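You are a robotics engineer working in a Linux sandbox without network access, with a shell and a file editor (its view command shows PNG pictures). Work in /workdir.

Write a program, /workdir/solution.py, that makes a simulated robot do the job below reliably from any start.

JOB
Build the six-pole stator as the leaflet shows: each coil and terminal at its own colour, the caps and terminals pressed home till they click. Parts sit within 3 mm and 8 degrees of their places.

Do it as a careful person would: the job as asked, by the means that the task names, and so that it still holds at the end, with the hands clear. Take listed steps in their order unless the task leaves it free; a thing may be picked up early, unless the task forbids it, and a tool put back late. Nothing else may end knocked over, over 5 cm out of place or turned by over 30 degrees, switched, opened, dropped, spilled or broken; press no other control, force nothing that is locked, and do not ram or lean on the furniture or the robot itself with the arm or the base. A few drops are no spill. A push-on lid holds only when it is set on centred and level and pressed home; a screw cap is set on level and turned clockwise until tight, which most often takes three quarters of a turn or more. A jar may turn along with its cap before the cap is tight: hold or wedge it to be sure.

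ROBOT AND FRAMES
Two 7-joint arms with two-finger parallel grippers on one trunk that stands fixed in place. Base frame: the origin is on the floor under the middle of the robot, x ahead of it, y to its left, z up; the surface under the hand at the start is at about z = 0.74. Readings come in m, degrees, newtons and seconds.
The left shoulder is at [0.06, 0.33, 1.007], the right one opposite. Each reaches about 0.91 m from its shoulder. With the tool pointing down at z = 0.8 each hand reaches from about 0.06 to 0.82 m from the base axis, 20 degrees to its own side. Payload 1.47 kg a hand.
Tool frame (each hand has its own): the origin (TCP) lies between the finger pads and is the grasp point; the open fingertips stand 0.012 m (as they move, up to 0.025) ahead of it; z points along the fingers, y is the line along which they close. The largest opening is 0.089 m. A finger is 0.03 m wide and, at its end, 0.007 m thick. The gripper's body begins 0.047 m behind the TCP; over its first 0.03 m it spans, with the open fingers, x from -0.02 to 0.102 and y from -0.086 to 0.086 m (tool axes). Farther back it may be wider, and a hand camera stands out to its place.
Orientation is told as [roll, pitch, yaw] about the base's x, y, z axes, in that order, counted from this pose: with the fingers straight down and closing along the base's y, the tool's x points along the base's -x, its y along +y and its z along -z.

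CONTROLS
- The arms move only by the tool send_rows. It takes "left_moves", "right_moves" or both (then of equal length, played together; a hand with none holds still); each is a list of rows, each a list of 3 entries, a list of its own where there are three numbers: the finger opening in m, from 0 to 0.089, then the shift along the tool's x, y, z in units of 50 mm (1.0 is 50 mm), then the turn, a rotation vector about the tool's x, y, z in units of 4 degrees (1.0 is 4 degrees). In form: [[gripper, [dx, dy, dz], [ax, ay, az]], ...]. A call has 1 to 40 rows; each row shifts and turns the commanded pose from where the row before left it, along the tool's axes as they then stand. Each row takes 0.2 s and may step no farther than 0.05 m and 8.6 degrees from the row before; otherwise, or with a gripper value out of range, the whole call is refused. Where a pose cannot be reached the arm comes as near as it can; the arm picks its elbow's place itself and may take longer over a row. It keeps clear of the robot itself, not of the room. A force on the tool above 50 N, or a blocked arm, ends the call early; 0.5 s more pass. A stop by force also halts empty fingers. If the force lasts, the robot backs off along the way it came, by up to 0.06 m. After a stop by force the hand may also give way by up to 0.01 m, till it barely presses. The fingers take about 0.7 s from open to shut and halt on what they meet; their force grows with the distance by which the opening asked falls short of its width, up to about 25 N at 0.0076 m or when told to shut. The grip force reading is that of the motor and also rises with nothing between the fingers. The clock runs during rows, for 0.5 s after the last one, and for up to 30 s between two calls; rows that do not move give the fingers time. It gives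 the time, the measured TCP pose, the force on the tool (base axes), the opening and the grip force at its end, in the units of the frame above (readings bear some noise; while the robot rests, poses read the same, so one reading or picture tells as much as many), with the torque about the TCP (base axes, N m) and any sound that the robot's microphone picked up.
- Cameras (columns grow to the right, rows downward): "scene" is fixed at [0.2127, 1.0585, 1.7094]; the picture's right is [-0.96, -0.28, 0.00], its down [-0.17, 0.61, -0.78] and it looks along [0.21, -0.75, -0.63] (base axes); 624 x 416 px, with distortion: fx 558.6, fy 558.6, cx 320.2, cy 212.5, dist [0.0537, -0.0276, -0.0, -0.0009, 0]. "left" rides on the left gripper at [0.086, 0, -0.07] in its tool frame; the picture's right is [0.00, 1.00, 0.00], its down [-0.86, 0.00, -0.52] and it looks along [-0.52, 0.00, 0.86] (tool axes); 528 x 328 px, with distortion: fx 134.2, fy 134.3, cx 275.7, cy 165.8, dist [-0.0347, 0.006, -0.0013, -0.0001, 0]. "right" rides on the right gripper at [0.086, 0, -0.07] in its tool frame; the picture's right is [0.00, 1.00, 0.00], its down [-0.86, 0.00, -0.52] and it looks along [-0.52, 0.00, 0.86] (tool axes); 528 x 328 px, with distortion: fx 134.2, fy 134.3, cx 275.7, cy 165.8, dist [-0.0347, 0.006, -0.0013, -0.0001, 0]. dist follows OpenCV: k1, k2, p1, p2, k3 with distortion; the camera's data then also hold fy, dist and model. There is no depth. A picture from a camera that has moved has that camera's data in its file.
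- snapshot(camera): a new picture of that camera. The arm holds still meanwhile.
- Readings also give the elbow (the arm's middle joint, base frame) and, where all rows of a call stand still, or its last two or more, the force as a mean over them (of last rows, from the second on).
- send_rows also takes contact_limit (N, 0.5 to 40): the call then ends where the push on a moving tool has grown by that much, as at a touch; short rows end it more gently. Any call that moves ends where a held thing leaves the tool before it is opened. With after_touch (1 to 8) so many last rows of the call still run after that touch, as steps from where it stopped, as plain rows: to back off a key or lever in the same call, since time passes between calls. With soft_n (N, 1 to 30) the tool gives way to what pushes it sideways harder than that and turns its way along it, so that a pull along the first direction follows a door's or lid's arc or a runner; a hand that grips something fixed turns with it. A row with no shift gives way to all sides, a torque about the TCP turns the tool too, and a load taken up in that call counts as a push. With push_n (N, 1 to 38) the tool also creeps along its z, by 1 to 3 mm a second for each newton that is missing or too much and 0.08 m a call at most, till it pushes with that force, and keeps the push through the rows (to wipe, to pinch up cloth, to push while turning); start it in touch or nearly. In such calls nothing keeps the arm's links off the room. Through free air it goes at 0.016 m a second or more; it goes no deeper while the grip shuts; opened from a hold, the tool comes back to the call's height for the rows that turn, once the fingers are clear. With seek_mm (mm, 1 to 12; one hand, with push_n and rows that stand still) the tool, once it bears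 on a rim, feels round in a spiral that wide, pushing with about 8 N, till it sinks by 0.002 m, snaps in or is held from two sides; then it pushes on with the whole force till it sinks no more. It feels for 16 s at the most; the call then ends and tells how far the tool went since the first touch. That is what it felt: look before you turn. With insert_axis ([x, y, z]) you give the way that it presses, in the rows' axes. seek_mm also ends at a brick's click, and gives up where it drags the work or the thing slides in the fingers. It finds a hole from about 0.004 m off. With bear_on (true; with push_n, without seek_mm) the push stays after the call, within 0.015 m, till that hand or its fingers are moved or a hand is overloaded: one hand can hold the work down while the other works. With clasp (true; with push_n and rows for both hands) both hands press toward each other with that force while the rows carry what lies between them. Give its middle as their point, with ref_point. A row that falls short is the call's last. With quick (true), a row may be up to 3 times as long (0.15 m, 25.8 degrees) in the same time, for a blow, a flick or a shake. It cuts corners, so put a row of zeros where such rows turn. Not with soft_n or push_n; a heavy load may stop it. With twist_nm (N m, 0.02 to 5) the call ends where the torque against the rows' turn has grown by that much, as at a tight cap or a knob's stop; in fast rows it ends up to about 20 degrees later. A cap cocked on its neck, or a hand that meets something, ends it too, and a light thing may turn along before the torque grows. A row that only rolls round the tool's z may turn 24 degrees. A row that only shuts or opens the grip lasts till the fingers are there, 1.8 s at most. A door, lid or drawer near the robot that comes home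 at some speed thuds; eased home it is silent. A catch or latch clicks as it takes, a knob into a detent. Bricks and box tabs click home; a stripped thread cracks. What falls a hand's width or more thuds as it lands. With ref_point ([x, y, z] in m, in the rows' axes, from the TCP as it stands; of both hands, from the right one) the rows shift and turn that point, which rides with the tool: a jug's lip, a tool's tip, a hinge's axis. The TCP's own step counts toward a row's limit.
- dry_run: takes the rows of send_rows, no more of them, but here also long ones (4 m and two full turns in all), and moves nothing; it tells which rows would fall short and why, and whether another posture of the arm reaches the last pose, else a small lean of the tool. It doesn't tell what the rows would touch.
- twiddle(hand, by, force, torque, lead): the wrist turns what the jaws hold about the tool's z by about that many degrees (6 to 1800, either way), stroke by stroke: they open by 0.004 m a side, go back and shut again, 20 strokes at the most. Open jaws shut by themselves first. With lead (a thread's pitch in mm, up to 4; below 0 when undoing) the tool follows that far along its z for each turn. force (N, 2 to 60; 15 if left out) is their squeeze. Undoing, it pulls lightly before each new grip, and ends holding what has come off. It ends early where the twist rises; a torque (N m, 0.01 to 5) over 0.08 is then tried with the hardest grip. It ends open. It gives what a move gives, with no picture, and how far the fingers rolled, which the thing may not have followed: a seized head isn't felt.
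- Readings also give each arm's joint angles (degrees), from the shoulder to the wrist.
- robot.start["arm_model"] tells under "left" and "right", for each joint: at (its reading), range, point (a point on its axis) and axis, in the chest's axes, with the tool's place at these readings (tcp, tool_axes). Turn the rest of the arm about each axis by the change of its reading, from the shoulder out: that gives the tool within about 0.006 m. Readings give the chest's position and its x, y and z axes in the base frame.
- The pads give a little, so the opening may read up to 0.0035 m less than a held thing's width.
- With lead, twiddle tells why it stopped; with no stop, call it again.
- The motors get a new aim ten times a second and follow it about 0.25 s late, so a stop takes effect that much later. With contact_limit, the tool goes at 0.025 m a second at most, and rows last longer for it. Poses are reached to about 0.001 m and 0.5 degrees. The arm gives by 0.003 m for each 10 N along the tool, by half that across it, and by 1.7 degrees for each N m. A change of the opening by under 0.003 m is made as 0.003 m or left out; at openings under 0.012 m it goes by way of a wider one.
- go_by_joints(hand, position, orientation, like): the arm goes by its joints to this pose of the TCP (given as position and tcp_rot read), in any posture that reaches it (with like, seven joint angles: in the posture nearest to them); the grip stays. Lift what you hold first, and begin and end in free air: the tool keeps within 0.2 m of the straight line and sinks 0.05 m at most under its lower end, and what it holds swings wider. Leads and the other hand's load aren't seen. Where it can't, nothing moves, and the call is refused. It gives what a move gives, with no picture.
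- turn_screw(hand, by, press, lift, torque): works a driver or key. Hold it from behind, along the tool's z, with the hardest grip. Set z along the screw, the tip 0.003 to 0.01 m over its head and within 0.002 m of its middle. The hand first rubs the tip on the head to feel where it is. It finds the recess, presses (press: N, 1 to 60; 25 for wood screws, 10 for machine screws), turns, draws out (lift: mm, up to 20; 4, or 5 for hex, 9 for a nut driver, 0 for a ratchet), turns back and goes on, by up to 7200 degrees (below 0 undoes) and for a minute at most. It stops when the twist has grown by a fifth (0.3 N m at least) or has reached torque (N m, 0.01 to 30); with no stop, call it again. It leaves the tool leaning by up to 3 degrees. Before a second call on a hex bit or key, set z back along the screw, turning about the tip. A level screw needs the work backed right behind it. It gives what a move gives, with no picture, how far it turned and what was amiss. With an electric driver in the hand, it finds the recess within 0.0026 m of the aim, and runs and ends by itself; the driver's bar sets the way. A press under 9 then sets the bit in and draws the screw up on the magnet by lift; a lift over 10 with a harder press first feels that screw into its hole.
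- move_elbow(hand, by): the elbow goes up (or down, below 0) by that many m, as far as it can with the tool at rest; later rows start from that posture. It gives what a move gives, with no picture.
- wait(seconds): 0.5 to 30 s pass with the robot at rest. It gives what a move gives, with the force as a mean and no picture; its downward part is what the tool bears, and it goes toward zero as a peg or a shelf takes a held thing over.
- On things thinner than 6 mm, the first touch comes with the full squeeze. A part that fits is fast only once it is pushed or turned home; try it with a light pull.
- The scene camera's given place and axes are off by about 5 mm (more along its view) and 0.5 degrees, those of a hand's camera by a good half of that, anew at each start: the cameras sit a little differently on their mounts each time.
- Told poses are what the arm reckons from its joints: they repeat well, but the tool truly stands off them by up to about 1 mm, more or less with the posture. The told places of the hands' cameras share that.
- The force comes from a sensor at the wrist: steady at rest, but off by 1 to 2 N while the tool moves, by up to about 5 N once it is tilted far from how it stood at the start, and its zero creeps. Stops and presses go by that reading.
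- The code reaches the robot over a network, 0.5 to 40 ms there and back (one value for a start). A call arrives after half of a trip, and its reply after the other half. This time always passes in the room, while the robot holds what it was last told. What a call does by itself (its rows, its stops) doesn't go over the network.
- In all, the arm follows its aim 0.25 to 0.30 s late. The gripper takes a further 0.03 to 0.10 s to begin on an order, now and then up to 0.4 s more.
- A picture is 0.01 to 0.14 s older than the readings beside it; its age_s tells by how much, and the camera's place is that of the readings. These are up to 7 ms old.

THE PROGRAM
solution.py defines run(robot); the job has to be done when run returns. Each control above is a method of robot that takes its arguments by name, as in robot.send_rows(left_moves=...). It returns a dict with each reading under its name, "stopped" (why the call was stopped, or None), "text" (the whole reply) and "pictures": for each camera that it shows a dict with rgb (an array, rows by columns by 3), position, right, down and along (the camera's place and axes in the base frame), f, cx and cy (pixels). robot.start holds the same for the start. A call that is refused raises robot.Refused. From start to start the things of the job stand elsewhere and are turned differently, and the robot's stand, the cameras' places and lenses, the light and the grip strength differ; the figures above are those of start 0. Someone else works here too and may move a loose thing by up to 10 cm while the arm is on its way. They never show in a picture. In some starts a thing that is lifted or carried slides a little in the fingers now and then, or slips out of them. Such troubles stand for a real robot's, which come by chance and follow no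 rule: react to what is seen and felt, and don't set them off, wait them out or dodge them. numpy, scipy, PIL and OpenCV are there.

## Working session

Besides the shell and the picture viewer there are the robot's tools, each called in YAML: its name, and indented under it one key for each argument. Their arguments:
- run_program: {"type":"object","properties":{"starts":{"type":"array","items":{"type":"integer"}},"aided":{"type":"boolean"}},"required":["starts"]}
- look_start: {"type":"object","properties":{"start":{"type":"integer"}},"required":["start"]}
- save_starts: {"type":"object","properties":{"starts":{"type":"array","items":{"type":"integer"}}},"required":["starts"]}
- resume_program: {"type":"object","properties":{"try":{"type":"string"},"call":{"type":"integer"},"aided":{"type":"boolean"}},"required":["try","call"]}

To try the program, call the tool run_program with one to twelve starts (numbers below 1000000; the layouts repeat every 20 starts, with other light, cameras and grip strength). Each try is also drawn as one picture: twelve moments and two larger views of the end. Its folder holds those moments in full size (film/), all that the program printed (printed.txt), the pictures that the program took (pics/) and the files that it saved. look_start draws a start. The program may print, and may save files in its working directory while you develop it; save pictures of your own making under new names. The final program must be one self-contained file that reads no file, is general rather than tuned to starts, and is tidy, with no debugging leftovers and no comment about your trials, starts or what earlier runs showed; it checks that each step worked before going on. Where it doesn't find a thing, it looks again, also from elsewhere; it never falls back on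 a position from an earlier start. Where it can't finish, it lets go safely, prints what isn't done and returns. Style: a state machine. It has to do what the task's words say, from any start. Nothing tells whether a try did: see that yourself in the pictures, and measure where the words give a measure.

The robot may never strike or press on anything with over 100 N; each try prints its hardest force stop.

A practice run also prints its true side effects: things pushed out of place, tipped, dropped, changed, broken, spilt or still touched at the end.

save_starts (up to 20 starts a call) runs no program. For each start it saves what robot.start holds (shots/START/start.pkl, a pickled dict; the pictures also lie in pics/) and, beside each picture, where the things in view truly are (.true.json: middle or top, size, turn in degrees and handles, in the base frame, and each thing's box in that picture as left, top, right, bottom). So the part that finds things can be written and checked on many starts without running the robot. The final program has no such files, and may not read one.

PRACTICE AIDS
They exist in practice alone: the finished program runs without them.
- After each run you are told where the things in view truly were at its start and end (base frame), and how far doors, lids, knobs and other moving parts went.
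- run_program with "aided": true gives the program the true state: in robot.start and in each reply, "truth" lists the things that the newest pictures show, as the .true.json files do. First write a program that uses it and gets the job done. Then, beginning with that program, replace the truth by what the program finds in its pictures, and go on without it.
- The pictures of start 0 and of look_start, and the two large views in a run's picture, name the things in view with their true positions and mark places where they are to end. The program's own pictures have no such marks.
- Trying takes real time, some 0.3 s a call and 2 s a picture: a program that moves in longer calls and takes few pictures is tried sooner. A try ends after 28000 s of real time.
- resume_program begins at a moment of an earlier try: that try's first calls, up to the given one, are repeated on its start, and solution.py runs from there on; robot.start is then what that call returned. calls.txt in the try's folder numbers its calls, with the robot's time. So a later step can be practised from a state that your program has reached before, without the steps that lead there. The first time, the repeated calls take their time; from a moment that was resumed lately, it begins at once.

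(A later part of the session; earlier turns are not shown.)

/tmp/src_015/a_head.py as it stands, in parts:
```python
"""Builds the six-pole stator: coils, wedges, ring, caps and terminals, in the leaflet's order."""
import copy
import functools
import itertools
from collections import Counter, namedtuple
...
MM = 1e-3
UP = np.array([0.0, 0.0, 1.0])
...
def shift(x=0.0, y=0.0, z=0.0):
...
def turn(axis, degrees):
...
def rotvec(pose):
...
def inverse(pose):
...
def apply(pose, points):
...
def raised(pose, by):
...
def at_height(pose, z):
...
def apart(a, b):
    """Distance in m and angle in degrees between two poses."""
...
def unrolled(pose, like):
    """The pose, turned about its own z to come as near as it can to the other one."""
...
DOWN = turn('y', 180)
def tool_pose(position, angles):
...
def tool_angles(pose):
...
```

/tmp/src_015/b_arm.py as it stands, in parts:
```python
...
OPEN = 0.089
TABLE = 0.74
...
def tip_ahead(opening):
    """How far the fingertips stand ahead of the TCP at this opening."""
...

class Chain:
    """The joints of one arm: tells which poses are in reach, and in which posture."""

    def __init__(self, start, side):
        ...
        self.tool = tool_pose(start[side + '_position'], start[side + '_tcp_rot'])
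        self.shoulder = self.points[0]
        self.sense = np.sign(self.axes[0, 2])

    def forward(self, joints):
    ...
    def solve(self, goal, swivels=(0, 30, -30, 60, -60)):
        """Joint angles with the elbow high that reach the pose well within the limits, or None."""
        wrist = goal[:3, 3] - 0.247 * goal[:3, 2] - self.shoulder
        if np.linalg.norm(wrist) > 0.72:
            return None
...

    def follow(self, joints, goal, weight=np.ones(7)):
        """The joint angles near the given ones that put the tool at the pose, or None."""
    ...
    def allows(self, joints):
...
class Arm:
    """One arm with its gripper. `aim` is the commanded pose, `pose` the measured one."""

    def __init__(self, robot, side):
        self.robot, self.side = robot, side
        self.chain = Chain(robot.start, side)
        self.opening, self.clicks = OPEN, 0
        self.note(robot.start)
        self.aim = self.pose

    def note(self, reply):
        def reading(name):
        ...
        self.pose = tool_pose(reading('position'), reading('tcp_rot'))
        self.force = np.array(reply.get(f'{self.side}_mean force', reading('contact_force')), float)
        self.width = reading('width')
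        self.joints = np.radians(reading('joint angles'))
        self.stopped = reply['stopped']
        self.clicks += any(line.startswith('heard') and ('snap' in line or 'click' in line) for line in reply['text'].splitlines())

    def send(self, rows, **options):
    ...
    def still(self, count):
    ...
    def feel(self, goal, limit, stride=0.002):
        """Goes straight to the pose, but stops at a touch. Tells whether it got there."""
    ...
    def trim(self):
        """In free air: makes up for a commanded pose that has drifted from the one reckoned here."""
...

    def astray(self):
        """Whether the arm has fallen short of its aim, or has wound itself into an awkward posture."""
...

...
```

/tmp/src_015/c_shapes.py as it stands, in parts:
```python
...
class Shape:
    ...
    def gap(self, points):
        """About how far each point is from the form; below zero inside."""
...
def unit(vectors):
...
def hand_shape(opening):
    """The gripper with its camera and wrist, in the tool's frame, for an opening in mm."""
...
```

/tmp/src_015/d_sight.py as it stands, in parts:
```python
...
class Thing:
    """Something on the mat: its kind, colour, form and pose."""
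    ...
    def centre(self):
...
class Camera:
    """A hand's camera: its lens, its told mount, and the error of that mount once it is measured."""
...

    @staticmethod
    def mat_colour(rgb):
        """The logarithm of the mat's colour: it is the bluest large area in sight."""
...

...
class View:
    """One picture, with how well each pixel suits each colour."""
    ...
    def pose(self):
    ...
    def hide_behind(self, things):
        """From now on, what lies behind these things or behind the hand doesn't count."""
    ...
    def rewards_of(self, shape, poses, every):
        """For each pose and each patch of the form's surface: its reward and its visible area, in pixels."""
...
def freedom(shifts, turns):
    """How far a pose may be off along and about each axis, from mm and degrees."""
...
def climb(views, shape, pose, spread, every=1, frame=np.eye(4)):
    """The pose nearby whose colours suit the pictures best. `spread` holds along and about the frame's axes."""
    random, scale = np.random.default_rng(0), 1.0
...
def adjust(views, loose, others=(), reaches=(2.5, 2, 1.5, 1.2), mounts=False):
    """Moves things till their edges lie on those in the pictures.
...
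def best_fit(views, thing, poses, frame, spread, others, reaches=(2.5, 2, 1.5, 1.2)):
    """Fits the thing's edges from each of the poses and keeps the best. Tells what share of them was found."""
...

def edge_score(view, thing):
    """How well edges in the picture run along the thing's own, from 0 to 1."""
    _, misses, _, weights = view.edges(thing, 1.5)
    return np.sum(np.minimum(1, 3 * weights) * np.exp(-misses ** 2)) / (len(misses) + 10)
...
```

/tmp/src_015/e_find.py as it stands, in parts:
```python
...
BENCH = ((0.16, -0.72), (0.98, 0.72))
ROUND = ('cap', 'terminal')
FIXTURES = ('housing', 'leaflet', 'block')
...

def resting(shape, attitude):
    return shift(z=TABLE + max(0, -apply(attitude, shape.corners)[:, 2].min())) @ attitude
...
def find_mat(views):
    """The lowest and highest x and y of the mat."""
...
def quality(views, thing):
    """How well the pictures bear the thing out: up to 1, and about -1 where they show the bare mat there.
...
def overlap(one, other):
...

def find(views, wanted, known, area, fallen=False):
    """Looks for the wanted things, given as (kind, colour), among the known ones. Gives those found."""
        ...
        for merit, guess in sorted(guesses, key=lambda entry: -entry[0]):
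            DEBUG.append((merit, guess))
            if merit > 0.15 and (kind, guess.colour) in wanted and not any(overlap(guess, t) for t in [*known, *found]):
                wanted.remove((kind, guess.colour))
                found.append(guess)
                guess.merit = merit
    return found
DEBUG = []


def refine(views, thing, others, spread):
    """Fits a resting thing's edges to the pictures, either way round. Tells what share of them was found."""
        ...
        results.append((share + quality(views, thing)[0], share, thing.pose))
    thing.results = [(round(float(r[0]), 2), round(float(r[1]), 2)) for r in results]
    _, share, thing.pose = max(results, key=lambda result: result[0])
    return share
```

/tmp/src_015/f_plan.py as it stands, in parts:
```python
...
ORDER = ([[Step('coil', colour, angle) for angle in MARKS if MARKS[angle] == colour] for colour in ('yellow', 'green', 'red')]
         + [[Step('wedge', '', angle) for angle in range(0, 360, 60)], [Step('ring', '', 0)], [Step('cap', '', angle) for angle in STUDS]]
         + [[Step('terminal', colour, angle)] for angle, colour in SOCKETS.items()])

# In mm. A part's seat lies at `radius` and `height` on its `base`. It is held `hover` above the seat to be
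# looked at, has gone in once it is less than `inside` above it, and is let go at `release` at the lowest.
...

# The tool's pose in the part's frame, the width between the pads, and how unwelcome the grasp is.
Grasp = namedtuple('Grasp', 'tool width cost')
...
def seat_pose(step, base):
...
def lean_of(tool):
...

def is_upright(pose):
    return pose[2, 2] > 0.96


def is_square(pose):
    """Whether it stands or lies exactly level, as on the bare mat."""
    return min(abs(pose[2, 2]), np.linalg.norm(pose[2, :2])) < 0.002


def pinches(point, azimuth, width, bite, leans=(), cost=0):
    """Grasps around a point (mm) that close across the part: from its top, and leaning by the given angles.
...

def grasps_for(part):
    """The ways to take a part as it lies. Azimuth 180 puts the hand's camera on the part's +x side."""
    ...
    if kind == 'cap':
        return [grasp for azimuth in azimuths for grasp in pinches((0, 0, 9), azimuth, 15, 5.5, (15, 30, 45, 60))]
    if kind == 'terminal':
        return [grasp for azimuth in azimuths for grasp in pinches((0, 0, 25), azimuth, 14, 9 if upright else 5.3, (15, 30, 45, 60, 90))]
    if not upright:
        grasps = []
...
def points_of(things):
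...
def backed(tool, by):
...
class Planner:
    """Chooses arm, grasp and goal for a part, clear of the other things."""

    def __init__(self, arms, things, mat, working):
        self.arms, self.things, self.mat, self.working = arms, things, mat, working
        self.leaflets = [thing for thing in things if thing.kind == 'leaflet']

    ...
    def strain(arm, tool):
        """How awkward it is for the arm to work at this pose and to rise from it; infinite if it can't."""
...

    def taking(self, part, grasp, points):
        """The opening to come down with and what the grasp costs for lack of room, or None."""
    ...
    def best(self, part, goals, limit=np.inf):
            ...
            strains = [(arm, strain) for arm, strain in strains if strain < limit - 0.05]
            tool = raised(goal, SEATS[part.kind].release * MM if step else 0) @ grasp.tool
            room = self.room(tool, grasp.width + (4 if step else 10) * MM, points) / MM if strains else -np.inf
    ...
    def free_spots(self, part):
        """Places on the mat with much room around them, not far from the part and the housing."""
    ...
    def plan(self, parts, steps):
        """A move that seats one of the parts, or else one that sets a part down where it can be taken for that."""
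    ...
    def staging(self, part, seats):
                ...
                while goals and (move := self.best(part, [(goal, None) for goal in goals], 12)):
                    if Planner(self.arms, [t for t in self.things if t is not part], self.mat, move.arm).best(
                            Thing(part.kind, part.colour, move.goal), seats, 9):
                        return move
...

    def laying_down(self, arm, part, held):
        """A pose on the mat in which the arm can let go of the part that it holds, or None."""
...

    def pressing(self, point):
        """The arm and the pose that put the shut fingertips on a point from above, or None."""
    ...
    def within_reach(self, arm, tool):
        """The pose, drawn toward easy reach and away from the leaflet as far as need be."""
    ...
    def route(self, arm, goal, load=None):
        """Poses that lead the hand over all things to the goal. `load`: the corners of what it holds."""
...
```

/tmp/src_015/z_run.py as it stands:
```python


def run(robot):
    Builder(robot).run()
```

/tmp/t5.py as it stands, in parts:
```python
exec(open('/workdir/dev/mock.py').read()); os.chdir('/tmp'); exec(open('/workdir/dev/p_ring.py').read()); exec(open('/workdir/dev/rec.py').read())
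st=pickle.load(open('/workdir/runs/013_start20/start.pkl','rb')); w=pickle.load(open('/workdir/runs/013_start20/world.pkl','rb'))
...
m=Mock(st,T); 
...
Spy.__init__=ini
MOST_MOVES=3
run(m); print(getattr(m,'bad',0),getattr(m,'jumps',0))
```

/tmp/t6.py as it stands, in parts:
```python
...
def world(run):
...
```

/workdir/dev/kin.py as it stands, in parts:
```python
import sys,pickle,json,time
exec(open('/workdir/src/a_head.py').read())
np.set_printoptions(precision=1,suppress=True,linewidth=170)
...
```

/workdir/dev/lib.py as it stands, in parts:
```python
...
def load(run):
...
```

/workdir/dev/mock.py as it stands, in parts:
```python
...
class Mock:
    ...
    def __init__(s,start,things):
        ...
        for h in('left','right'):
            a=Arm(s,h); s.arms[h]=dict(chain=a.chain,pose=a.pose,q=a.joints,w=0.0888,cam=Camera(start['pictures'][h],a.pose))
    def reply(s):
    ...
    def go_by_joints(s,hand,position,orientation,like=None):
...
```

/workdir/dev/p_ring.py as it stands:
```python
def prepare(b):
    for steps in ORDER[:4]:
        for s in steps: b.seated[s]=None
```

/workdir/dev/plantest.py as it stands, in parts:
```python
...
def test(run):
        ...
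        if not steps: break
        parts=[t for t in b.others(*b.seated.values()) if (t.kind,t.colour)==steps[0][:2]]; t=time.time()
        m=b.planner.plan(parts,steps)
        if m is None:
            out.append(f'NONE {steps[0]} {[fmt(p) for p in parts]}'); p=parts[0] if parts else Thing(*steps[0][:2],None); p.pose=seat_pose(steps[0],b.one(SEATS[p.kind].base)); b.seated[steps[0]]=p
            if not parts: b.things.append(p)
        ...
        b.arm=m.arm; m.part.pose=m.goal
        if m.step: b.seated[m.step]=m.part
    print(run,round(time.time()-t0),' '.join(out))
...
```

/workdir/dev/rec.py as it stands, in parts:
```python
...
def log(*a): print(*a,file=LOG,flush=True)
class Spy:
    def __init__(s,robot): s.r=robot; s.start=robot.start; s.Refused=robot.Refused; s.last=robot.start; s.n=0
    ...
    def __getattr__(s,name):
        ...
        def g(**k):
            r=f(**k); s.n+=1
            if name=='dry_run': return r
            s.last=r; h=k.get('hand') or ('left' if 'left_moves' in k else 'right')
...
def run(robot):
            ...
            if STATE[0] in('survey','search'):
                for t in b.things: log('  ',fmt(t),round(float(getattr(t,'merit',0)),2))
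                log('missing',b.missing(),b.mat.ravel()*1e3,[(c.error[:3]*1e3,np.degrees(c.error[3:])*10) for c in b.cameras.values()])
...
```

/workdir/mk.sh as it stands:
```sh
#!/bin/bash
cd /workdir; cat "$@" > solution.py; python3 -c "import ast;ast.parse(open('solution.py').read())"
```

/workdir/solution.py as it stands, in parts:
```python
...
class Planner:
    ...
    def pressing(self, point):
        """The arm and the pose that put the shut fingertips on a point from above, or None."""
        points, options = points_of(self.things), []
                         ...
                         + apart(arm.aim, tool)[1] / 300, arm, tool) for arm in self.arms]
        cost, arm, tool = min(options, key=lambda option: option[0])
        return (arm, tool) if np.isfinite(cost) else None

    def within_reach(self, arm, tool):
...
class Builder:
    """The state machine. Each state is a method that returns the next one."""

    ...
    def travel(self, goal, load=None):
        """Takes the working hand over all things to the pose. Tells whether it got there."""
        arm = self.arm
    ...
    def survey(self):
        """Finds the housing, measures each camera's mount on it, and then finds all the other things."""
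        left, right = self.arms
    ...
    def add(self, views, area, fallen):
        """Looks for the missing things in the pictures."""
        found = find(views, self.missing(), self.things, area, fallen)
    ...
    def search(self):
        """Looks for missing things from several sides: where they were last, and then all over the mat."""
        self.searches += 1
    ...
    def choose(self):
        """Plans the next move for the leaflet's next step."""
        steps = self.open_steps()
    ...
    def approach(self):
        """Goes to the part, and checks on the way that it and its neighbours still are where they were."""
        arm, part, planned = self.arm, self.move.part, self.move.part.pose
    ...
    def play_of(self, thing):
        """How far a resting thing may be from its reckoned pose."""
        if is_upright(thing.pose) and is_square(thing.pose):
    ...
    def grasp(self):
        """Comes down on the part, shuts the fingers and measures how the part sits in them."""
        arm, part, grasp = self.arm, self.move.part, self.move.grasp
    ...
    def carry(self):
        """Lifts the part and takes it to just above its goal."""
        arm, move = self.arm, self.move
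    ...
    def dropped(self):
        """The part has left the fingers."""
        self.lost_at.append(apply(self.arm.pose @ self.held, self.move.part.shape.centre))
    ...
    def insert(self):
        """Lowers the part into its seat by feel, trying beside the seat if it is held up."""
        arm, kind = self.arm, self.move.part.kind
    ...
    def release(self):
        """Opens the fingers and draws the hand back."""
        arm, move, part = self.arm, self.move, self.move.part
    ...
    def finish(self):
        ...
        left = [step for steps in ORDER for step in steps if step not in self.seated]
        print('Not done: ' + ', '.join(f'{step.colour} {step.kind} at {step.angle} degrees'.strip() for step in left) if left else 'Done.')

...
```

```bash
cd /workdir; python3 - <<'EOF'
import re
def sub(f,a,b,n=1):
    s=open(f).read(); assert s.count(a)>=1,(f,a); open(f,'w').write(s.replace(a,b) if n==0 else s.replace(a,b,n))
f='src/a_head.py'
sub(f,'import copy\n','')
f='src/b_arm.py'
sub(f,'''        wrist = goal[:3, 3] - 0.247 * goal[:3, 2] - self.shoulder
''','''        wrist = wrist_of(goal) - self.shoulder
''')
sub(f,'''class Chain:''','''def wrist_of(tool):
    return tool[:3, 3] - 0.247 * tool[:3, 2]


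class Chain:''')
sub(f,'''        self.shoulder = self.points[0]
''','''        self.shoulder = self.points[0]
        self.outward = np.sign(self.shoulder[1])
''')
sub(f,'''    """One arm with its gripper. `aim` is the commanded pose, `pose` the measured one."""

    def __init__(self, robot, side):
        self.robot, self.side = robot, side
        self.chain = Chain(robot.start, side)
        self.opening, self.clicks = OPEN, 0
''','''    """One arm with its gripper. `aim` is the commanded pose, `pose` the measured one; `sounds` counts what is heard."""

    def __init__(self, robot, side, sounds):
        self.robot, self.side, self.sounds = robot, side, sounds
        self.chain = Chain(robot.start, side)
        self.opening = OPEN
''')
sub(f,'''        self.force = np.array(reply.get(f'{self.side}_mean force', reading('contact_force')), float)
''','')
sub(f,'''        self.clicks += any(line.startswith('heard') and ('snap' in line or 'click' in line) for line in reply['text'].splitlines())
''','''        heard = ' '.join(line for line in reply['text'].splitlines() if line.startswith('heard'))
        self.sounds.update(click=heard.count('snap') + heard.count('click'), pop=heard.count('pop'))
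''')
s=open(f).read(); i=s.index('    def astray(self):')
open(f,'w').write(s[:i]+'''    def short(self):
        """Whether the arm has fallen short of its aim."""
        distance, degrees = apart(self.aim, self.pose)
        return distance > 6 * MM or degrees > 3

    def wound_up(self):
        """Whether the arm has wound itself into an awkward posture."""
        joints = self.chain.solve(self.aim)
        return joints is not None and np.abs(self.joints - joints).max() > np.radians(45)

    def jump(self, goal):
        """Goes to the pose by the joints, in the elbow-up posture, if there is a way."""
        joints = self.chain.solve(goal)
        like = {} if joints is None else {'like': np.degrees(joints).tolist()}
        with contextlib.suppress(self.robot.Refused):
            self.note(self.robot.go_by_joints(hand=self.side, position=goal[:3, 3].tolist(),
                                              orientation=tool_angles(goal).tolist(), **like))
        self.aim = self.pose
''')
sub('src/a_head.py','import functools\n','import contextlib\nimport functools\n')
f='src/d_sight.py'
s=open(f).read(); i=s.index('\n\ndef edge_score'); open(f,'w').write(s[:i])
f='src/e_find.py'
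sub(f,'''def find(views''','''def has_room(guess, things):
    """Whether it can be there among the things. Only a standing terminal reaches into one, the block."""
    holders = ['block'] if guess.kind == 'terminal' and is_upright(guess.pose) else []
    return [thing.kind for thing in things if overlap(guess, thing)] == holders


def find(views''')
sub(f,'''            DEBUG.append((merit, guess))
            if merit > 0.15 and (kind, guess.colour) in wanted and not any(overlap(guess, t) for t in [*known, *found]):
''','''            log('    guess', fmt(guess), merit)
            if merit > 0.15 and (kind, guess.colour) in wanted and has_room(guess, [*known, *found]):
''')
sub(f,'''                guess.merit = merit
    return found
DEBUG = []
''','''                log('    found', fmt(guess), merit)
    return found
''')
sub(f,'''    thing.results = [(round(float(r[0]), 2), round(float(r[1]), 2)) for r in results]
''','''    log('    refined', [(round(float(r[0]), 2), round(float(r[1]), 2)) for r in results])
''')
sub(f,'''def resting(''','''def is_upright(pose):
    return pose[2, 2] > 0.96


def is_square(pose):
    """Whether it stands or lies exactly level, as on the bare mat."""
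    return min(abs(pose[2, 2]), np.linalg.norm(pose[2, :2])) < 0.002


def resting(''')
s=open(f).read(); open(f,'w').write(s.rstrip()+'\n')
f='src/f_plan.py'
sub(f,'''def is_upright(pose):
    return pose[2, 2] > 0.96


def is_square(pose):
    """Whether it stands or lies exactly level, as on the bare mat."""
    return min(abs(pose[2, 2]), np.linalg.norm(pose[2, :2])) < 0.002


''','')
s=open(f).read(); i=s.index('# In mm. A part'); j=s.index("# The tool's pose in the part's frame")
open(f,'w').write(s[:i]+'''# In mm. A part's seat lies at `radius` and `height` on its `base`, and the hand needs `room` there. From `hover`
# above the seat the part is lowered to `mouth`, `wide` further outward, where the way in is widest. It then
# moves to `snug` outward and goes on down to `lowest`. It has gone in once it is less than `inside` above its seat.
Seat = namedtuple('Seat', 'base radius height room hover mouth wide snug lowest inside')
SEATS = {
    'coil': Seat('housing', 47.2, 6, -1, 53, 40, -2.3, 0.3, -2, 24),
    'wedge': Seat('housing', 53.1, 6, -2.5, 75, 51, 1.8, -0.6, 9.5, 33),
    'ring': Seat('housing', 0, 75, 0, 24, 19, 0, 0, -2, 7),
    'cap': Seat('housing', 76, 84, 0, 15, 10, 0, 0, -2, 3.3),
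    'terminal': Seat('ring', 52.9, 2, 2.5, 20, 15, 0, 0, -2, 7.5),
}

'''+s[j:])
sub(f,'''def grasps_for(part):''','''def end_pinches(length, azimuth):
    """Grasps that close along a lying round part, on its two ends. They come from the side at the azimuth."""
    frame = shift(z=length / 2 * MM) @ turn('z', azimuth) @ turn('y', 90) @ DOWN
    return [Grasp(frame @ turn('z', side) @ shift(aside * MM, 0, 4.6 * MM - tip_ahead(length * MM)), length * MM, 5 + abs(aside) / 20)
            for side in (90, -90) for aside in (0, 6, -6, 10.5, -10.5)]


def grasps_for(part):''')
sub(f,'''        return [grasp for azimuth in azimuths for grasp in pinches((0, 0, 9), azimuth, 15, 5.5, (15, 30, 45, 60))]
    if kind == 'terminal':
        return [grasp for azimuth in azimuths for grasp in pinches((0, 0, 25), azimuth, 14, 9 if upright else 5.3, (15, 30, 45, 60, 90))]
''','''        across = [grasp for azimuth in azimuths for grasp in pinches((0, 0, 9), azimuth, 15, 5.5, (15, 30, 45, 60, 90, 120, 150, 180))]
        return across + end_pinches(15, level)
    if kind == 'terminal':
        across = [grasp for azimuth in azimuths for grasp in pinches((0, 0, 25), azimuth, 14, 9 if upright else 5, (15, 30, 45, 60, 90))]
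        return across + end_pinches(37, level)
''')
sub(f,'''    """Chooses arm, grasp and goal for a part, clear of the other things."""

    def __init__(self, arms, things, mat, working):
        self.arms, self.things, self.mat, self.working = arms, things, mat, working
''','''    """Chooses arm, grasp and goal for a part, clear of the other things. `setbacks`: (arm, pose) that went wrong."""

    def __init__(self, arms, things, mat, working, setbacks):
        self.arms, self.things, self.mat, self.working, self.setbacks = arms, things, mat, working, setbacks
''')
s=open(f).read(); i=s.index('    @staticmethod\n    def strain'); j=s.index('    def taking')
open(f,'w').write(s[:i]+'''    def strain(self, arm, tool):
        """How awkward it is for the arm to work at this pose and to rise from it; infinite if it can't."""
        chain, wrist = arm.chain, wrist_of(tool)
        if any(np.linalg.norm((wrist - other.chain.shoulder)[:2]) < (0.18 if other is arm else 0.3) for other in self.arms):
            return np.inf
        joints = chain.solve(tool)
        higher = [None] if joints is None else [chain.follow(joints, pose) for pose in (backed(tool, 0.04), raised(tool, 0.11))]
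        if any(posture is None or not chain.allows(posture) for posture in higher):
            return np.inf
        stretch = max(0, 45 - np.degrees(min(posture[3] for posture in higher))) / 15
        crossing = 12 * max(0, -chain.outward * min(wrist[1], tool[1, 3], key=lambda y: chain.outward * y) - 0.1)
        failures = sum(failed is arm and all(np.less(apart(pose, tool), (0.015, 20))) for failed, pose in self.setbacks)
        return abs(np.degrees(joints[2])) / 30 + stretch + crossing + 2 * failures

'''+s[j:])
sub(f,"SEATS[part.kind].release * MM if step else 0)","max(1, SEATS[part.kind].lowest) * MM if step else 0)")
sub(f,"Planner(self.arms, [t for t in self.things if t is not part], self.mat, move.arm).best(\n                            Thing(","Planner(self.arms, [t for t in self.things if t is not part], self.mat, move.arm, self.setbacks).best(\n                            Thing(")
s=open(f).read(); i=s.index('    def laying_down'); j=s.index('    def pressing')
open(f,'w').write(s[:i]+s[j:])
EOF
cat > src/g_build.py <<'EOF'


# ------------------------------------------------------------------ the job

ON_TABLE = freedom([5, 5, 0.001], [0.001, 0.001, 20])
ASKEW = freedom([5, 5, 2.5], [4, 4, 20])
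AS_SEEN_NOW = freedom([1.5, 1.5, 0.3], [0.01, 0.01, 0.3])
ALL_THINGS = [(kind, '') for kind in FIXTURES] + [(step.kind, step.colour) for steps in ORDER for step in steps]

# Where a hand looks from, beside the housing on its own side: ahead, outward, height, and its turn.
LOOKOUTS = ((0.1, 0.15, 0.97, 0), (0.12, 0.4, 0.97, 30), (-0.1, 0.42, 0.97, 50), (-0.02, 0.28, 0.95, 180),
            (0.0, 0.02, 0.9, 180), (0.0, 0.02, 0.9, 90), (-0.02, 0.0, 0.9, 0), (0.0, 0.0, 0.9, -90))

# Offsets in mm along and across the pads from where the pictures put a seat, in the order in which they are tried.
PECKS = sorted(itertools.product(np.arange(-3.3, 3.4, 1.1), np.arange(-1.6, 1.7, 0.8)),
               key=lambda offset: np.hypot(offset[0] + 0.2, 1.7 * offset[1]))[:19]
PRESS_FORCES = (12, 22, 30, 38)
MOST_TRIES = 12


def looking_down(x, y, z, yaw):
    return tool_pose([x, y, z], [0, 0, yaw])


class Builder:
    """The state machine. Each state is a method that returns the next one."""

    def __init__(self, robot):
        self.robot, self.sounds = robot, Counter()
        self.arms = [Arm(robot, side, self.sounds) for side in ('left', 'right')]
        self.cameras = {arm: Camera(robot.start['pictures'][arm.side], arm.pose) for arm in self.arms}
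        self.arm = None
        self.mat, self.things, self.lost = np.array(BENCH), [], []
        self.seated, self.unclicked, self.loosened = {}, set(), []
        self.move, self.origin, self.held = None, None, None
        self.tries, self.setbacks = Counter(), []

    def run(self):
        state = self.survey
        while state:
            state = state()

    # -------------------------------------------------------------- helpers

    @property
    def planner(self):
        return Planner(self.arms, self.things, self.mat, self.arm, self.setbacks)

    def one(self, kind):
        return next((thing for thing in self.things if thing.kind == kind), None)

    def others(self, *things):
        return [thing for thing in self.things if thing not in things]

    def loose_parts(self):
        return [thing for thing in self.others(*(move.part for move in self.seated.values())) if thing.kind not in FIXTURES]

    def missing(self):
        return list((Counter(ALL_THINGS) - Counter((thing.kind, thing.colour) for thing in self.things)).elements())

    def open_steps(self):
        """What is left of the leaflet's present step."""
        return next(filter(None, ([step for step in steps if step not in self.seated] for steps in ORDER)), [])

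    def may_try(self, what):
        """Counts one more try at the present step. Tells whether there have been few enough."""
        self.tries[what] += 1
        return self.tries[what] <= MOST_TRIES

    def forget(self, thing):
        self.things = self.others(thing)
        self.lost.append(thing)

    def holding(self):
        return -5 * MM < self.arm.width - self.move.grasp.width < 3 * MM

    def look(self):
        picture = self.robot.snapshot(camera=self.arm.side)['pictures'][self.arm.side]
        return View(self.cameras[self.arm], picture, self.arm.width)

    def travel(self, goal, load=None):
        """Takes the working hand over all things to the pose. Tells whether it got there."""
        arm = self.arm
        *way, goal = self.planner.route(arm, goal, load)
        if not arm.move(*way):
            return False
        if arm.short() or arm.wound_up():
            above, arm.aim = at_height(arm.aim, max(arm.aim[2, 3], TABLE + 0.2)), arm.pose
            if not arm.move(at_height(arm.aim, max(arm.aim[2, 3], above[2, 3]))):
                return False
            arm.jump(above)
            if not all(np.less(apart(arm.pose, above), (0.01, 4))):
                return False
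        if apart(arm.aim, goal)[0] > MM and not arm.feel(goal, 8, 0.005):
            return False
        arm.trim()
        return not arm.stopped

    def park(self):
        outward = self.arm.chain.outward
        self.travel(looking_down(0.32, 0.56 * outward, 1.04, 45 * outward))
        self.arm = None

    def use(self, arm):
        if self.arm not in (None, arm):
            self.park()
        self.arm = arm

    def look_from(self, x, y, z, yaw):
        self.arm.opening = OPEN
        self.travel(self.planner.within_reach(self.arm, looking_down(x, y, z, yaw)))
        return self.look()

    def add(self, views, fallen):
        """Looks for the missing things in the pictures."""
        found = find(views, self.missing(), self.things, self.mat, fallen)
        self.things += found
        for thing in found:
            best = sorted(views, key=lambda view: -view.rewards_of(thing.shape, thing.pose[None], 5)[1].sum())[:5]
            refine(best, thing, self.others(thing), self.play_of(thing))

    def play_of(self, thing):
        """How far a resting thing may be from its reckoned pose."""
        if is_upright(thing.pose) and is_square(thing.pose):
            return ON_TABLE
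        points = apply(thing.pose, thing.shape.points)
        propped = any(other.shape.gap(apply(inverse(other.pose), points)).min() < 0 for other in self.others(thing))
        return ON_TABLE if thing.kind in ROUND and is_square(thing.pose) and not propped else ASKEW

    def forget_moved(self, views):
        """Forgets the loose parts that the pictures no longer show in their places. Tells whether there were any."""
        gone = []
        for thing in self.loose_parts():
            near = [view for view in views if np.linalg.norm(view.pose[:3, 3] - thing.centre) < 0.33]
            for view in near:
                view.hide_behind(self.others(thing))
            merit, area = quality(near, thing) if near else (0, 0)
            if merit < 0 and area > 30:
                gone.append(thing)
                log('   gone', fmt(thing), merit, area)
        for thing in gone:
            self.forget(thing)
        return bool(gone)

    def seat_seen(self, view, part, step):
        """The pose of the part's seat as this picture shows it."""
        base = self.one(SEATS[part.kind].base)
        reckoned = base.pose
        adjust([view], [(base, base.pose, AS_SEEN_NOW)], [*self.others(part), part])
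        log('  base', (base.pose - reckoned)[:3, 3] * 1e3, fmt(base))
        seat, base.pose = seat_pose(step, base), reckoned
        return unrolled(seat, part.pose) if part.kind in ROUND else seat

    # -------------------------------------------------------------- states: getting to know the bench

    def survey(self):
        """Finds the housing, measures each camera's mount on it, and then finds all the other things."""
        left, right = self.arms
        self.use(right)
        views = [View(self.cameras[arm], self.robot.start['pictures'][arm.side], arm.width) for arm in self.arms]
        for arm in (left, right):
            self.use(arm)
            outward = arm.chain.outward
            own = [self.look_from(0.38, 0.13 * outward, 0.97, 5 * outward)]
            for x, y, yaw in ((0.46, 0, 0), (0.42, 0.3, -30), (0.42, -0.05, -40), (0.4, 0.1, 180)):
                if not (self.one('housing') and self.one('leaflet')):
                    own.append(self.look_from(x, y * outward, 1.0, yaw * outward))
                    wanted = [(kind, '') for kind in ('housing', 'leaflet') if not self.one(kind)]
                    self.things += find(views + own, wanted, self.things, find_mat(views + own))
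            housing = self.one('housing')
            if housing is None:
                return self.finish
            x, y = housing.pose[:2, 3]
            own += [self.look_from(x + ahead, y + aside * outward, z, yaw * outward) for ahead, aside, z, yaw in LOOKOUTS]
            housing.pose = climb(own, housing.shape, housing.pose, ON_TABLE, every=10)
            for reaches in ((6, 5, 4, 3, 2), (3, 2, 1.5, 1.2)):
                adjust(own, [(housing, housing.pose, ON_TABLE * 2)], reaches=reaches, mounts=True)
                refine(own, housing, [], ON_TABLE)
            views += own
        views = views[2:]
        self.mat = find_mat(views)
        self.things = [housing]
        self.add(views, False)
        return self.choose

    def search(self):
        """Looks for missing things from several sides: where they were last, and then all over the mat."""
        if not self.may_try('search'):
            return self.finish
        sought = {(thing.kind, thing.colour) for thing in self.lost + self.open_steps()}
        twist, (x, y) = 23 * (self.tries['search'] - 1), self.one('housing').pose[:2, 3]
        rounds = [[(*thing.centre[:2], 0.92, twist + yaw) for yaw in (0, 90, 180, 270)] for thing in self.lost[-2:]]
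        sides = [[(x + ahead, y + aside * outward, z, twist + yaw * outward) for ahead, aside, z, yaw in LOOKOUTS[:6]] for outward in (1, -1)]
        rounds += sorted(sides, key=lambda poses: abs(poses[0][1] - (rounds or sides)[0][0][1]))
        views = []
        for poses in rounds:
            distances = {arm: np.linalg.norm(arm.chain.shoulder[:2] - poses[1][:2]) for arm in self.arms}
            if distances.get(self.arm, 1) > 0.62:
                self.use(min(distances, key=distances.get))
            views += [self.look_from(*pose) for pose in poses]
            self.forget_moved(views)
            self.add(views, True)
            if sought.isdisjoint(self.missing()):
                break
        self.lost = []
        return self.choose

    # -------------------------------------------------------------- states: fetching a part

    def choose(self):
        """Plans the next move for the leaflet's next step."""
        steps = self.open_steps()
        if not steps:
            return self.inspect
        parts = [part for part in self.loose_parts() if (part.kind, part.colour) == (steps[0].kind, steps[0].colour)]
        self.move = self.planner.plan(parts, steps)
        if self.move is None:
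            log('  NONE', [fmt(part) for part in parts])
            for part in parts:
                self.forget(part)
            return self.search
        if not self.may_try('move'):
            return self.finish
        self.use(self.move.arm)
        log('  plan', fmt(self.move.part), self.move.arm.side, self.move.step, 'cost', round(self.move.cost, 1), 'pick', tool_angles(self.move.part.pose @ self.move.grasp.tool), 'goal', self.move.goal[:3, 3] * 1e3, tool_angles(self.move.goal @ self.move.grasp.tool))
        return self.approach

    def approach(self):
        """Goes to the part, and checks on the way that it and its neighbours still are where they were."""
        arm, part, planned = self.arm, self.move.part, self.move.part.pose
        tool = planned @ self.move.grasp.tool
        arm.opening = self.move.opening
        if not self.travel(raised(backed(tool, 0.04), 0.055)):
            self.setbacks.append((arm, tool))
            return self.choose
        views = [self.look()]
        if self.forget_moved(views):
            return self.search
        arm.feel(backed(tool, 0.04), 6, 0.005)
        views.append(self.look())
        share = refine(views, part, self.others(part), self.play_of(part))
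        log('  seen', fmt(part), share, quality(views, part), np.array(apart(planned, part.pose)) * (1e3, 1))
        if share < 0.3 or quality(views, part)[0] < 0.2:
            self.forget(part)
            return self.search
        if part.kind in ROUND:
            part.pose = unrolled(part.pose, planned)
        return self.grasp if all(np.less(apart(planned, part.pose), (4 * MM, 7))) else self.choose

    def grasp(self):
        """Comes down on the part, shuts the fingers and measures how the part sits in them."""
        arm, part, grasp = self.arm, self.move.part, self.move.grasp
        tool = part.pose @ grasp.tool
        spare = max(0, TABLE + 5 * MM - apply(tool, hand_shape(round(grasp.width / MM)).corners)[:, 2].min())
        if arm.feel(raised(backed(tool, 0.025), spare), 6, 0.005):
            arm.trim()
            if arm.feel(raised(tool, spare), 5, 0.004):
                arm.feel(tool, 2.5, 0.001)
                arm.grip(0)
        if arm.opening > 0 or not self.holding():
            self.setbacks.append((arm, tool))
            arm.grip(self.move.opening)
            arm.move(backed(arm.aim, 0.04), stride=0.01)
            self.forget(part)
            return self.search
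        view = self.look()
        poses = [at_height(view.tool @ shift(y=y * MM) @ inverse(grasp.tool), part.pose[2, 3]) for y in (0, -1.5, 1.5)]
        share = best_fit([view], part, poses, shift(*part.centre), freedom([1.5, 1.5, 0.2], [0.5, 0.5, 2]), self.others(part))
        self.origin, self.held, self.things = part.pose, inverse(view.tool) @ part.pose, self.others(part)
        log('  held', share, quality([view], part), off_nominal(self))
        return self.carry

    def carry(self):
        """Lifts the part and takes it to just above its goal."""
        arm, move = self.arm, self.move
        tool = move.goal @ inverse(self.held)
        hover = raised(tool, SEATS[move.part.kind].hover * MM if move.step else 0.015)
        if arm.move(raised(arm.aim, 0.02), stride=0.008):
            self.travel(hover, apply(self.held, move.part.shape.corners))
        if not self.holding():
            return self.dropped
        if all(np.less(apart(arm.pose, hover), (8 * MM, 4))):
            return self.align if move.step else self.set_down
        return self.set_down if move.goal is self.origin else self.put_back

    def dropped(self):
        """The part has left the fingers."""
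        self.move.part.pose, self.held = self.arm.pose @ self.held, None
        self.forget(self.move.part)
        self.arm.move(raised(self.arm.aim, 0.03), stride=0.01)
        return self.search

    def put_back(self):
        """The part can't be fitted as it is held: it goes back to where it lay, to be taken anew."""
        self.setbacks.append((self.arm, self.move.goal @ self.move.grasp.tool))
        self.move = self.move._replace(goal=self.origin, step=None)
        return self.carry

    def set_down(self):
        """Lowers the part till it stands."""
        arm = self.arm
        height = (self.move.goal @ inverse(self.held))[2, 3]
        if arm.feel(at_height(arm.aim, height + 0.01), 4, 0.004):
            arm.feel(at_height(arm.aim, height - 1.5 * MM), 3, 0.0015)
        return self.release if self.holding() else self.dropped

    def release(self):
        """Opens the fingers and draws the hand back."""
        arm, move, part = self.arm, self.move, self.move.part
        arm.grip(max(arm.width + (4.5 if move.step else 10) * MM, 0.0125))
        part.pose, self.held = arm.pose @ self.held, None
        if not move.step:
            part.pose = shift(*(part.centre - apply(move.goal, part.shape.centre))[:2]) @ move.goal
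        self.things.append(part)
        arm.move(backed(arm.aim, 0.025), raised(backed(arm.aim, 0.04), 0.015), stride=0.01)
        return self.check if move.step else self.choose

    # -------------------------------------------------------------- states: fitting it

    def align(self):
        """Measures where the seat is. The ring, which may yield in the fingers, is measured in the same picture."""
        part, view = self.move.part, self.look()
        part.pose = view.tool @ self.held
        if part.kind == 'ring':
            pads = view.tool @ shift(z=0.02)
            poses = [pads @ shift(0, y * MM, z * MM) @ turn('z', yaw) @ inverse(pads) @ grip
                     for grip in (part.pose, view.tool @ inverse(self.move.grasp.tool))
                     for y, z, yaw in itertools.product((0, -2.7, 2.7), (-1, 3), (0, -3, 3))]
            share = best_fit([view], part, poses, pads, freedom([2, 1.5, 3], [2, 3, 3]), self.things)
            self.held = inverse(view.tool) @ part.pose
            log('  tight', share, off_nominal(self))
            if share < 0.5:
                return self.put_back
        self.move = self.move._replace(goal=self.seat_seen(view, part, self.move.step))
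        return self.insert

    def insert(self):
        """Lowers the part into its seat by feel, trying beside the seat if it is held up."""
        arm, kind, goal = self.arm, self.move.part.kind, self.move.goal
        seat, tool = SEATS[kind], goal @ inverse(self.held)
        across = unit(tool[:3, 1] * (1, 1, 0))
        ways, outward = np.c_[np.cross(UP, across), across] * MM, goal[:3, 0] * MM
        force, stride = (4 if kind == 'ring' else 7), (0.003 if kind in ('coil', 'wedge') else 0.0015)
        self.sounds['click'] = 0
        for offset in PECKS:
            wide, snug = (shift(*ways @ offset + outward * by) @ tool for by in (seat.wide, seat.snug))
            if arm.move(at_height(arm.aim, tool[2, 3] + seat.hover * MM), raised(wide, seat.hover * MM), stride=0.005):
                arm.trim()
                if arm.feel(raised(wide, seat.mouth * MM), 4, 0.003) and (seat.wide == seat.snug or arm.move(raised(snug, seat.mouth * MM))):
                    arm.feel(raised(snug, seat.lowest * MM), force, stride)
            log('  peck', tuple(np.round(offset, 1).tolist()), (arm.pose - snug)[:3, 3] * 1e3)
            if not self.holding():
                return self.dropped
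            if arm.pose[2, 3] - tool[2, 3] < seat.inside * MM:
                return self.release
        return self.put_back

    def check(self):
        """Looks whether the part stands in its seat, and how deep."""
        part, step = self.move.part, self.move.step
        self.arm.grip(0.06)
        view = self.look()
        seat = self.seat_seen(view, part, step)
        share = best_fit([view], part, [seat, at_height(seat, part.pose[2, 3])], seat, freedom([0.5, 0.5, 3], [1, 1, 2]),
                         self.others(part), (4, 3, 2, 1.5, 1.2))
        proud = part.pose[2, 3] - seat[2, 3]
        log('  check', share, quality([view], part), (inverse(seat) @ part.pose)[:3, 3] * 1e3, np.degrees(rotvec(inverse(seat) @ part.pose)))
        if quality([view], part)[0] < 0:
            self.forget(part)
            return self.search
        if part.kind == 'ring':
            return self.note_seated if proud < 2.5 * MM else self.choose
        self.move, part.pose = self.move._replace(goal=seat), raised(seat, max(0, proud))
        return self.press if part.kind in ROUND or proud > 3.5 * MM else self.note_seated

    def press(self):
        """Presses the part home with the shut fingertips; one that has a catch, harder and harder till it clicks."""
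        move, part = self.move, self.move.part
        arm, tool = self.planner.pressing(apply(move.goal, (0, 0, part.shape.corners[:, 2].max())))
        self.use(arm)
        arm.opening = 0
        if self.travel(raised(tool, part.pose[2, 3] - move.goal[2, 3] + 0.012)):
            arm.feel(raised(tool, -0.003), 3, 0.0015)
            for force in PRESS_FORCES if part.kind in ROUND else PRESS_FORCES[:1]:
                arm.send(arm.still(10), push_n=force, soft_n=2)
                arm.aim = arm.pose
                log('  press', force, (arm.pose - tool)[:3, 3] * 1e3, self.sounds['click'])
                if self.sounds['click']:
                    break
            if part.kind in ROUND and not self.sounds['click'] and self.tries['press']:
                arm.move(raised(arm.aim, -0.05), stride=0.002, rest=0, soft_n=2, contact_limit=40)
                arm.aim = arm.pose
                log('  press', 45, (arm.pose - tool)[:3, 3] * 1e3, self.sounds['click'])
        home = self.sounds['click'] or move in self.loosened if part.kind in ROUND else arm.pose[2, 3] - tool[2, 3] < 2 * MM
        arm.move(raised(arm.aim, 0.04), stride=0.005)
        arm.trim()
        self.tries['press'] += 1
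        if not home and self.tries['press'] < 3:
            self.setbacks.append((arm, tool))
            return self.check
        if not home:
            self.unclicked.add(move.step)
        return self.note_seated

    def note_seated(self):
        move = self.move
        if move.part.kind != 'ring':
            move.part.pose = move.goal
        self.seated[move.step], self.tries, self.setbacks = move, Counter(), []
        return self.choose

    # -------------------------------------------------------------- states: the end

    def inspect(self):
        """Looks the stator over from two sides."""
        x, y = self.one('housing').pose[:2, 3]
        views = [self.look_from(x, y, 0.92, yaw) for yaw in (-130, 130)]
        for step, move in list(self.seated.items()):
            if step.kind in ROUND:
                for view in views:
                    view.hide_behind(self.others(move.part))
                log('  inspect', step, quality(views, move.part))
                if quality(views, move.part)[0] < 0.1:
                    self.forget(self.seated.pop(step).part)
        return self.search if self.open_steps() else self.finish

    def finish(self):
        if self.arm:
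            self.park()
        left = [step for steps in ORDER for step in steps if step not in self.seated or step in self.unclicked]
        print('Not done: ' + ', '.join(f'{step.colour} {step.kind} at {step.angle} degrees'.strip() for step in left) if left else 'Done.')
EOF
```

```text
(no output)
```

```bash
cd /workdir; cat > dev/ed.py <<'EOF'
def sub(f,a,b,n=1):
    f='/workdir/'+(f if '/' in f else [x for x in __import__('glob').glob('src/'+f+'_*.py',root_dir='/workdir')][0])
    s=open(f).read(); assert s.count(a)>=1,(f,a); assert n==0 or s.count(a)==1,('many',a); open(f,'w').write(s.replace(a,b))
def cut(f,a,b,new):
    f='/workdir/'+(f if '/' in f else [x for x in __import__('glob').glob('src/'+f+'_*.py',root_dir='/workdir')][0])
    s=open(f).read(); i=s.index(a); j=s.index(b,i) if b else len(s); open(f,'w').write(s[:i]+new+s[j:])
EOF
python3 - <<'EOF'
exec(open('/workdir/dev/ed.py').read())
sub('g','''        if not steps:
            return self.inspect
''','''        if self.sounds['pop'] or not (steps or self.loosened):
            return self.inspect
        if self.loosened:
            self.move, self.sounds['click'] = self.seated[self.loosened[0]], 0
            return self.press
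''')
sub('g',"self.sounds['click'] or move in self.loosened if","self.sounds['click'] or move.step in self.loosened if")
sub('g','''        self.seated[move.step], self.tries, self.setbacks = move, Counter(), []
''','''        self.seated[move.step], self.tries, self.setbacks = move, Counter(), []
        self.loosened = [step for step in self.loosened if step != move.step]
''')
sub('g','''        """Looks the stator over from two sides."""''','''        """Looks the stator over from two sides. After a catch was heard to pop, all are pressed again."""''')
sub('g','''        return self.search if self.open_steps() else self.finish
''','''        if self.sounds.pop('pop', 0):
            self.loosened = [step for step in self.seated if step.kind in ROUND]
        return self.search if self.lost else self.choose if self.open_steps() or self.loosened else self.finish
''')
sub('g',"< seat.inside * MM:","< seat.inside * MM or self.sounds['click']:")
sub('f','''        cost, arm, tool = min(options, key=lambda option: option[0])
        return (arm, tool) if np.isfinite(cost) else None
''','''        return min(options, key=lambda option: option[0])[1:]
''')
sub('f','on a point from above, or None."""','on a point from above."""')
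sub('dev/rec.py',"class Spy:","""def off_nominal(b):
    d=b.held@b.move.grasp.tool; return (apply(d,(0,0,0.02))-(0,0,0.02))*1e3,np.degrees(rotvec(d))
class Spy:""")
sub('dev/rec.py',"            r=f(**k); s.n+=1\n","""            s.n+=1
            try: r=f(**k)
            except s.Refused as e: log('REFUSED',name,e); raise
""")
sub('dev/rec.py',"for t in b.things: log('  ',fmt(t),round(float(getattr(t,'merit',0)),2))","for t in b.things: log('  ',fmt(t))")
open('/workdir/dev/p_ring.py','w').write('''
def prepare(b):
    for steps in ORDER[:4]:
        for s in steps: b.seated[s]=Move(None,None,None,None,None,s,0)
''')
sub('dev/plantest.py',"b.others(*b.seated.values())","b.loose_parts()")
sub('dev/plantest.py',"b.seated[steps[0]]=p","b.seated[steps[0]]=Move(None,p,None,None,None,None,0)")
sub('dev/plantest.py',"b.seated[m.step]=m.part","b.seated[m.step]=m")
open('/workdir/mk.sh','w').write('''#!/bin/bash
# mk.sh final | mk.sh [dev files...]
cd /workdir
if [ "$1" = final ]; then cat src/[a-g]_*.py src/z_run.py | grep -vE '^\\s*log\\(' > solution.py; else cat src/[a-g]_*.py "$@" dev/rec.py > solution.py; fi
python3 -c "import ast;ast.parse(open('solution.py').read())"
''')
EOF
cat /tmp/t6.py; sed -i 's/MOST_MOVES=3/MOST_TRIES=3/' /tmp/t5.py; (python3 /tmp/t5.py; grep -E 'STATE' /tmp/log.txt | awk '{printf "%s ",$2}' | cut -c1-900) & python3 dev/plantest.py 013_start27 013_start31 015_start43 015_start48 015_start49; wait
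```

```text
exec(open('/workdir/dev/lib.py').read())
def world(run):
    S,cams=load(run); V=[view(S,cams,i) for i in range(len(S))]; area=find_mat(V)
    K=find(V,[('housing',''),('leaflet','')],[],area); H=K[0]
    for r in (V[:8],V[8:]): adjust(r,[(H,H.pose,ON_TABLE*2)],[],(6,5,4,3,2,1.5,1.2),True); refine(r,H,[],ON_TABLE)
    b=Builder.__new__(Builder); b.things=K; DEBUG.clear(); b.add(V,area,False)
    pickle.dump(dict(things=[(t.kind,t.colour,t.pose) for t in b.things],mat=area),open(f'/workdir/runs/{run}/world.pkl','wb'))
    print(run,b.missing())
    for t in b.things:
        if t.kind not in('coil','wedge'): print('  ',fmt(t),round(float(t.merit),2),getattr(t,'results',''))
    for k in set(b.missing()):
        for m,g in [d for d in DEBUG if (d[1].kind,d[1].colour)==k][:4]: print('   ?',fmt(g),round(float(m),2),[str(t) for t in b.things if overlap(g,t)])
for r in sys.argv[1:]: world(r)
013_start27 9 coilL90:0.7 coilL270:0.0 coilL150:0.0 coilL330:0.0 coilL30:0.0 coilL210:0.6 wedgL0:0.0 wedgL60:0.0 wedgL120:0.0 wedgL180:0.0 wedgL240:0.0 wedgL300:0.3 ringR0:0.7 capR0:1.0[4s] capR-112:1.0 capR112:1.0 termR>[ 381 -199]:5.0(3/0) termR210:7.7(45/45) termR>[ 381 -199]:4.5 termR180:7.5(45/45) NONE Step(kind='terminal', colour='yellow', angle=150) ['yellow terminal    275.5  -350.5   7.0 yaw  -19.4 tilt  90.0']
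013_start31 17 coilL90:0.7 coilL270:0.0 coilL330:0.0 coilL150:0.6 coilL30:0.0 coilL210:0.0 wedgL0:0.0 wedgL60:0.0 wedgL120:0.0 wedgL180:0.0 wedgL>[579 250]:1.0(15/15) wedgL240:0.0 wedgL>[579 270]:4.4(30/30) wedgL300:0.0 ringL0:0.0 capR-112:1.7[8s] capR112:1.5[6s] capR0:2.3(15/15)[2s] termR210:5.5(60/30) termR180:6.0(60/30) termR>[427  -6]:7.7 termL150:6.9(60/30)
015_start43 8 coilL90:0.7 coilL270:0.0 coilL150:0.6 coilR330:1.4 coilL30:0.7 coilL210:0.0 wedgL0:0.0 wedgL60:0.0 wedgL120:0.0 wedgL180:0.0 wedgL240:0.0 wedgR300:1.0 ringR0:0.0 capR112:1.0[4s] capR0:1.0 capR-112:1.0 termR210:6.0(60/30) termR>[ 474 -209]:4.4(30/30) termR180:6.1(60/30) termR>[ 474 -209]:4.5 termR150:5.6(60/30)
015_start48 6 coilR90:0.7 coilR270:0.6 coilR150:0.0 coilL330:0.7 coilL30:0.0 coilL210:0.0 wedgL0:0.0 wedgL60:0.0 wedgL120:0.0 wedgL180:0.0 wedgR240:0.7 wedgL300:3.0 ringR0:0.7 capR-112:1.0[3s] capR0:1.0[2s] capR112:1.9(15/15) termR210:7.7(45/45) termR180:6.5(45/45) NONE Step(kind='terminal', colour='yellow', angle=150) []
015_start49 7 coilL90:0.7 coilL270:0.6 coilL150:0.0 coilL330:0.0 coilL30:0.0 coilL210:0.0 wedgL0:0.0 wedgL60:0.0 wedgL120:0.0 wedgL180:0.0 wedgL240:0.0 wedgL300:0.0 ringL0:0.5 capR-112:1.9[4s] capR112:1.0 capR0:1.0 termR210:6.6(60/30) termL180:7.2(45/45) termR150:8.2(60/30)Traceback (most recent call last):
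  File "/tmp/t5.py", line 4, in <module>
    m=Mock(st,T);
  File "<string>", line 9, in __init__
TypeError: Arm.__init__() missing 1 required positional argument: 'sounds'
```

```bash
cd /workdir; python3 - <<'EOF'
exec(open('/workdir/dev/ed.py').read())
sub('f',"max(1, SEATS[part.kind].lowest)","max(2, SEATS[part.kind].lowest)")
sub('dev/mock.py',"Arm(s,h)","Arm(s,h,Counter())")
EOF
cat > /tmp/t23.py <<'EOF'
exec(open('/workdir/dev/lib.py').read())
def setup(run):
    w=pickle.load(open(f'/workdir/runs/{run}/world.pkl','rb')); st=pickle.load(open(f'/workdir/runs/{run}/start.pkl','rb'))
    b=Builder(type('R',(),dict(start=st))); T=[Thing(*t) for t in w['things']]; b.mat=w['mat']; b.things=[t for t in T if t.kind in FIXTURES+('terminal',)]; b.arm=b.arms[1]
    for steps in ORDER[:6]:
        for s in steps:
            p=Thing(s.kind,s.colour,seat_pose(s,b.one('housing'))); b.things.append(p); b.seated[s]=Move(None,p,None,None,None,s,0)
    return b
if __name__=='__main__':
    b=setup('013_start27'); P=b.planner; print([fmt(t) for t in b.things if t.kind in FIXTURES],b.mat)
    p=[t for t in b.things if t.colour=='yellow' and t.kind=='terminal'][0]; pts=points_of(b.others(p))
    for g in grasps_for(p):
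        t=p.pose@g.tool
        if lean_of(t)<66 and P.taking(p,g,pts): print(tool_angles(t).round(),round(g.cost,1),[round(P.strain(a,t),1) for a in b.arms],wrist_of(t))
    print(np.array(P.free_spots(p)).T)
EOF
python3 /tmp/t23.py | tail -32
```

```text
['housing            421.2   -30.5   0.0 yaw    0.0 tilt   0.0', 'leaflet            639.4    85.6   0.0 yaw  -16.4 tilt   0.0', 'block              301.2  -245.7   0.0 yaw  179.9 tilt   0.0'] [[ 0.2  -0.62]
 [ 0.89  0.55]]
[ -0. -30. -19.] 3.3 [inf, inf] [ 0.13 -0.3   0.98]
[ -0.  -0. -19.] 4.5 [inf, inf] [ 0.25 -0.34  1.01]
[ -0.  -0. -19.] 4.8 [inf, inf] [ 0.24 -0.34  1.02]
[ -0.  -0. -19.] 4.8 [inf, inf] [ 0.26 -0.35  1.02]
[  0.  60. 161.] 1.8 [inf, inf] [ 0.04 -0.27  0.89]
[  0.  45. 161.] 2.5 [inf, inf] [ 0.08 -0.28  0.94]
[  0.  30. 161.] 3.3 [inf, inf] [ 0.13 -0.3   0.98]
[  0.   0. 161.] 4.5 [inf, inf] [ 0.25 -0.34  1.01]
[  0.   0. 161.] 4.8 [inf, inf] [ 0.26 -0.35  1.02]
[  0.   0. 161.] 4.8 [inf, inf] [ 0.24 -0.34  1.02]
[   0.   -0. -109.] 5.0 [inf, inf] [ 0.26 -0.34  1.01]
[   0.   -0. -109.] 5.3 [inf, inf] [ 0.26 -0.34  1.01]
[   0.   -0. -109.] 5.3 [inf, inf] [ 0.26 -0.35  1.01]
[   0.   -0. -109.] 5.5 [inf, inf] [ 0.26 -0.33  1.01]
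[   0.   -0. -109.] 5.5 [inf, inf] [ 0.25 -0.35  1.01]
[-0.  0. 71.] 5.0 [inf, inf] [ 0.26 -0.34  1.01]
[-0.  0. 71.] 5.3 [inf, inf] [ 0.26 -0.35  1.01]
[-0.  0. 71.] 5.3 [inf, inf] [ 0.26 -0.34  1.01]
[-0.  0. 71.] 5.5 [inf, inf] [ 0.25 -0.35  1.01]
[-0.  0. 71.] 5.5 [inf, inf] [ 0.26 -0.33  1.01]
[[ 0.4   0.4   0.5   0.34  0.5   0.46  0.3   0.3 ]
 [-0.2  -0.3  -0.18 -0.4  -0.28 -0.38  0.08 -0.5 ]]
```

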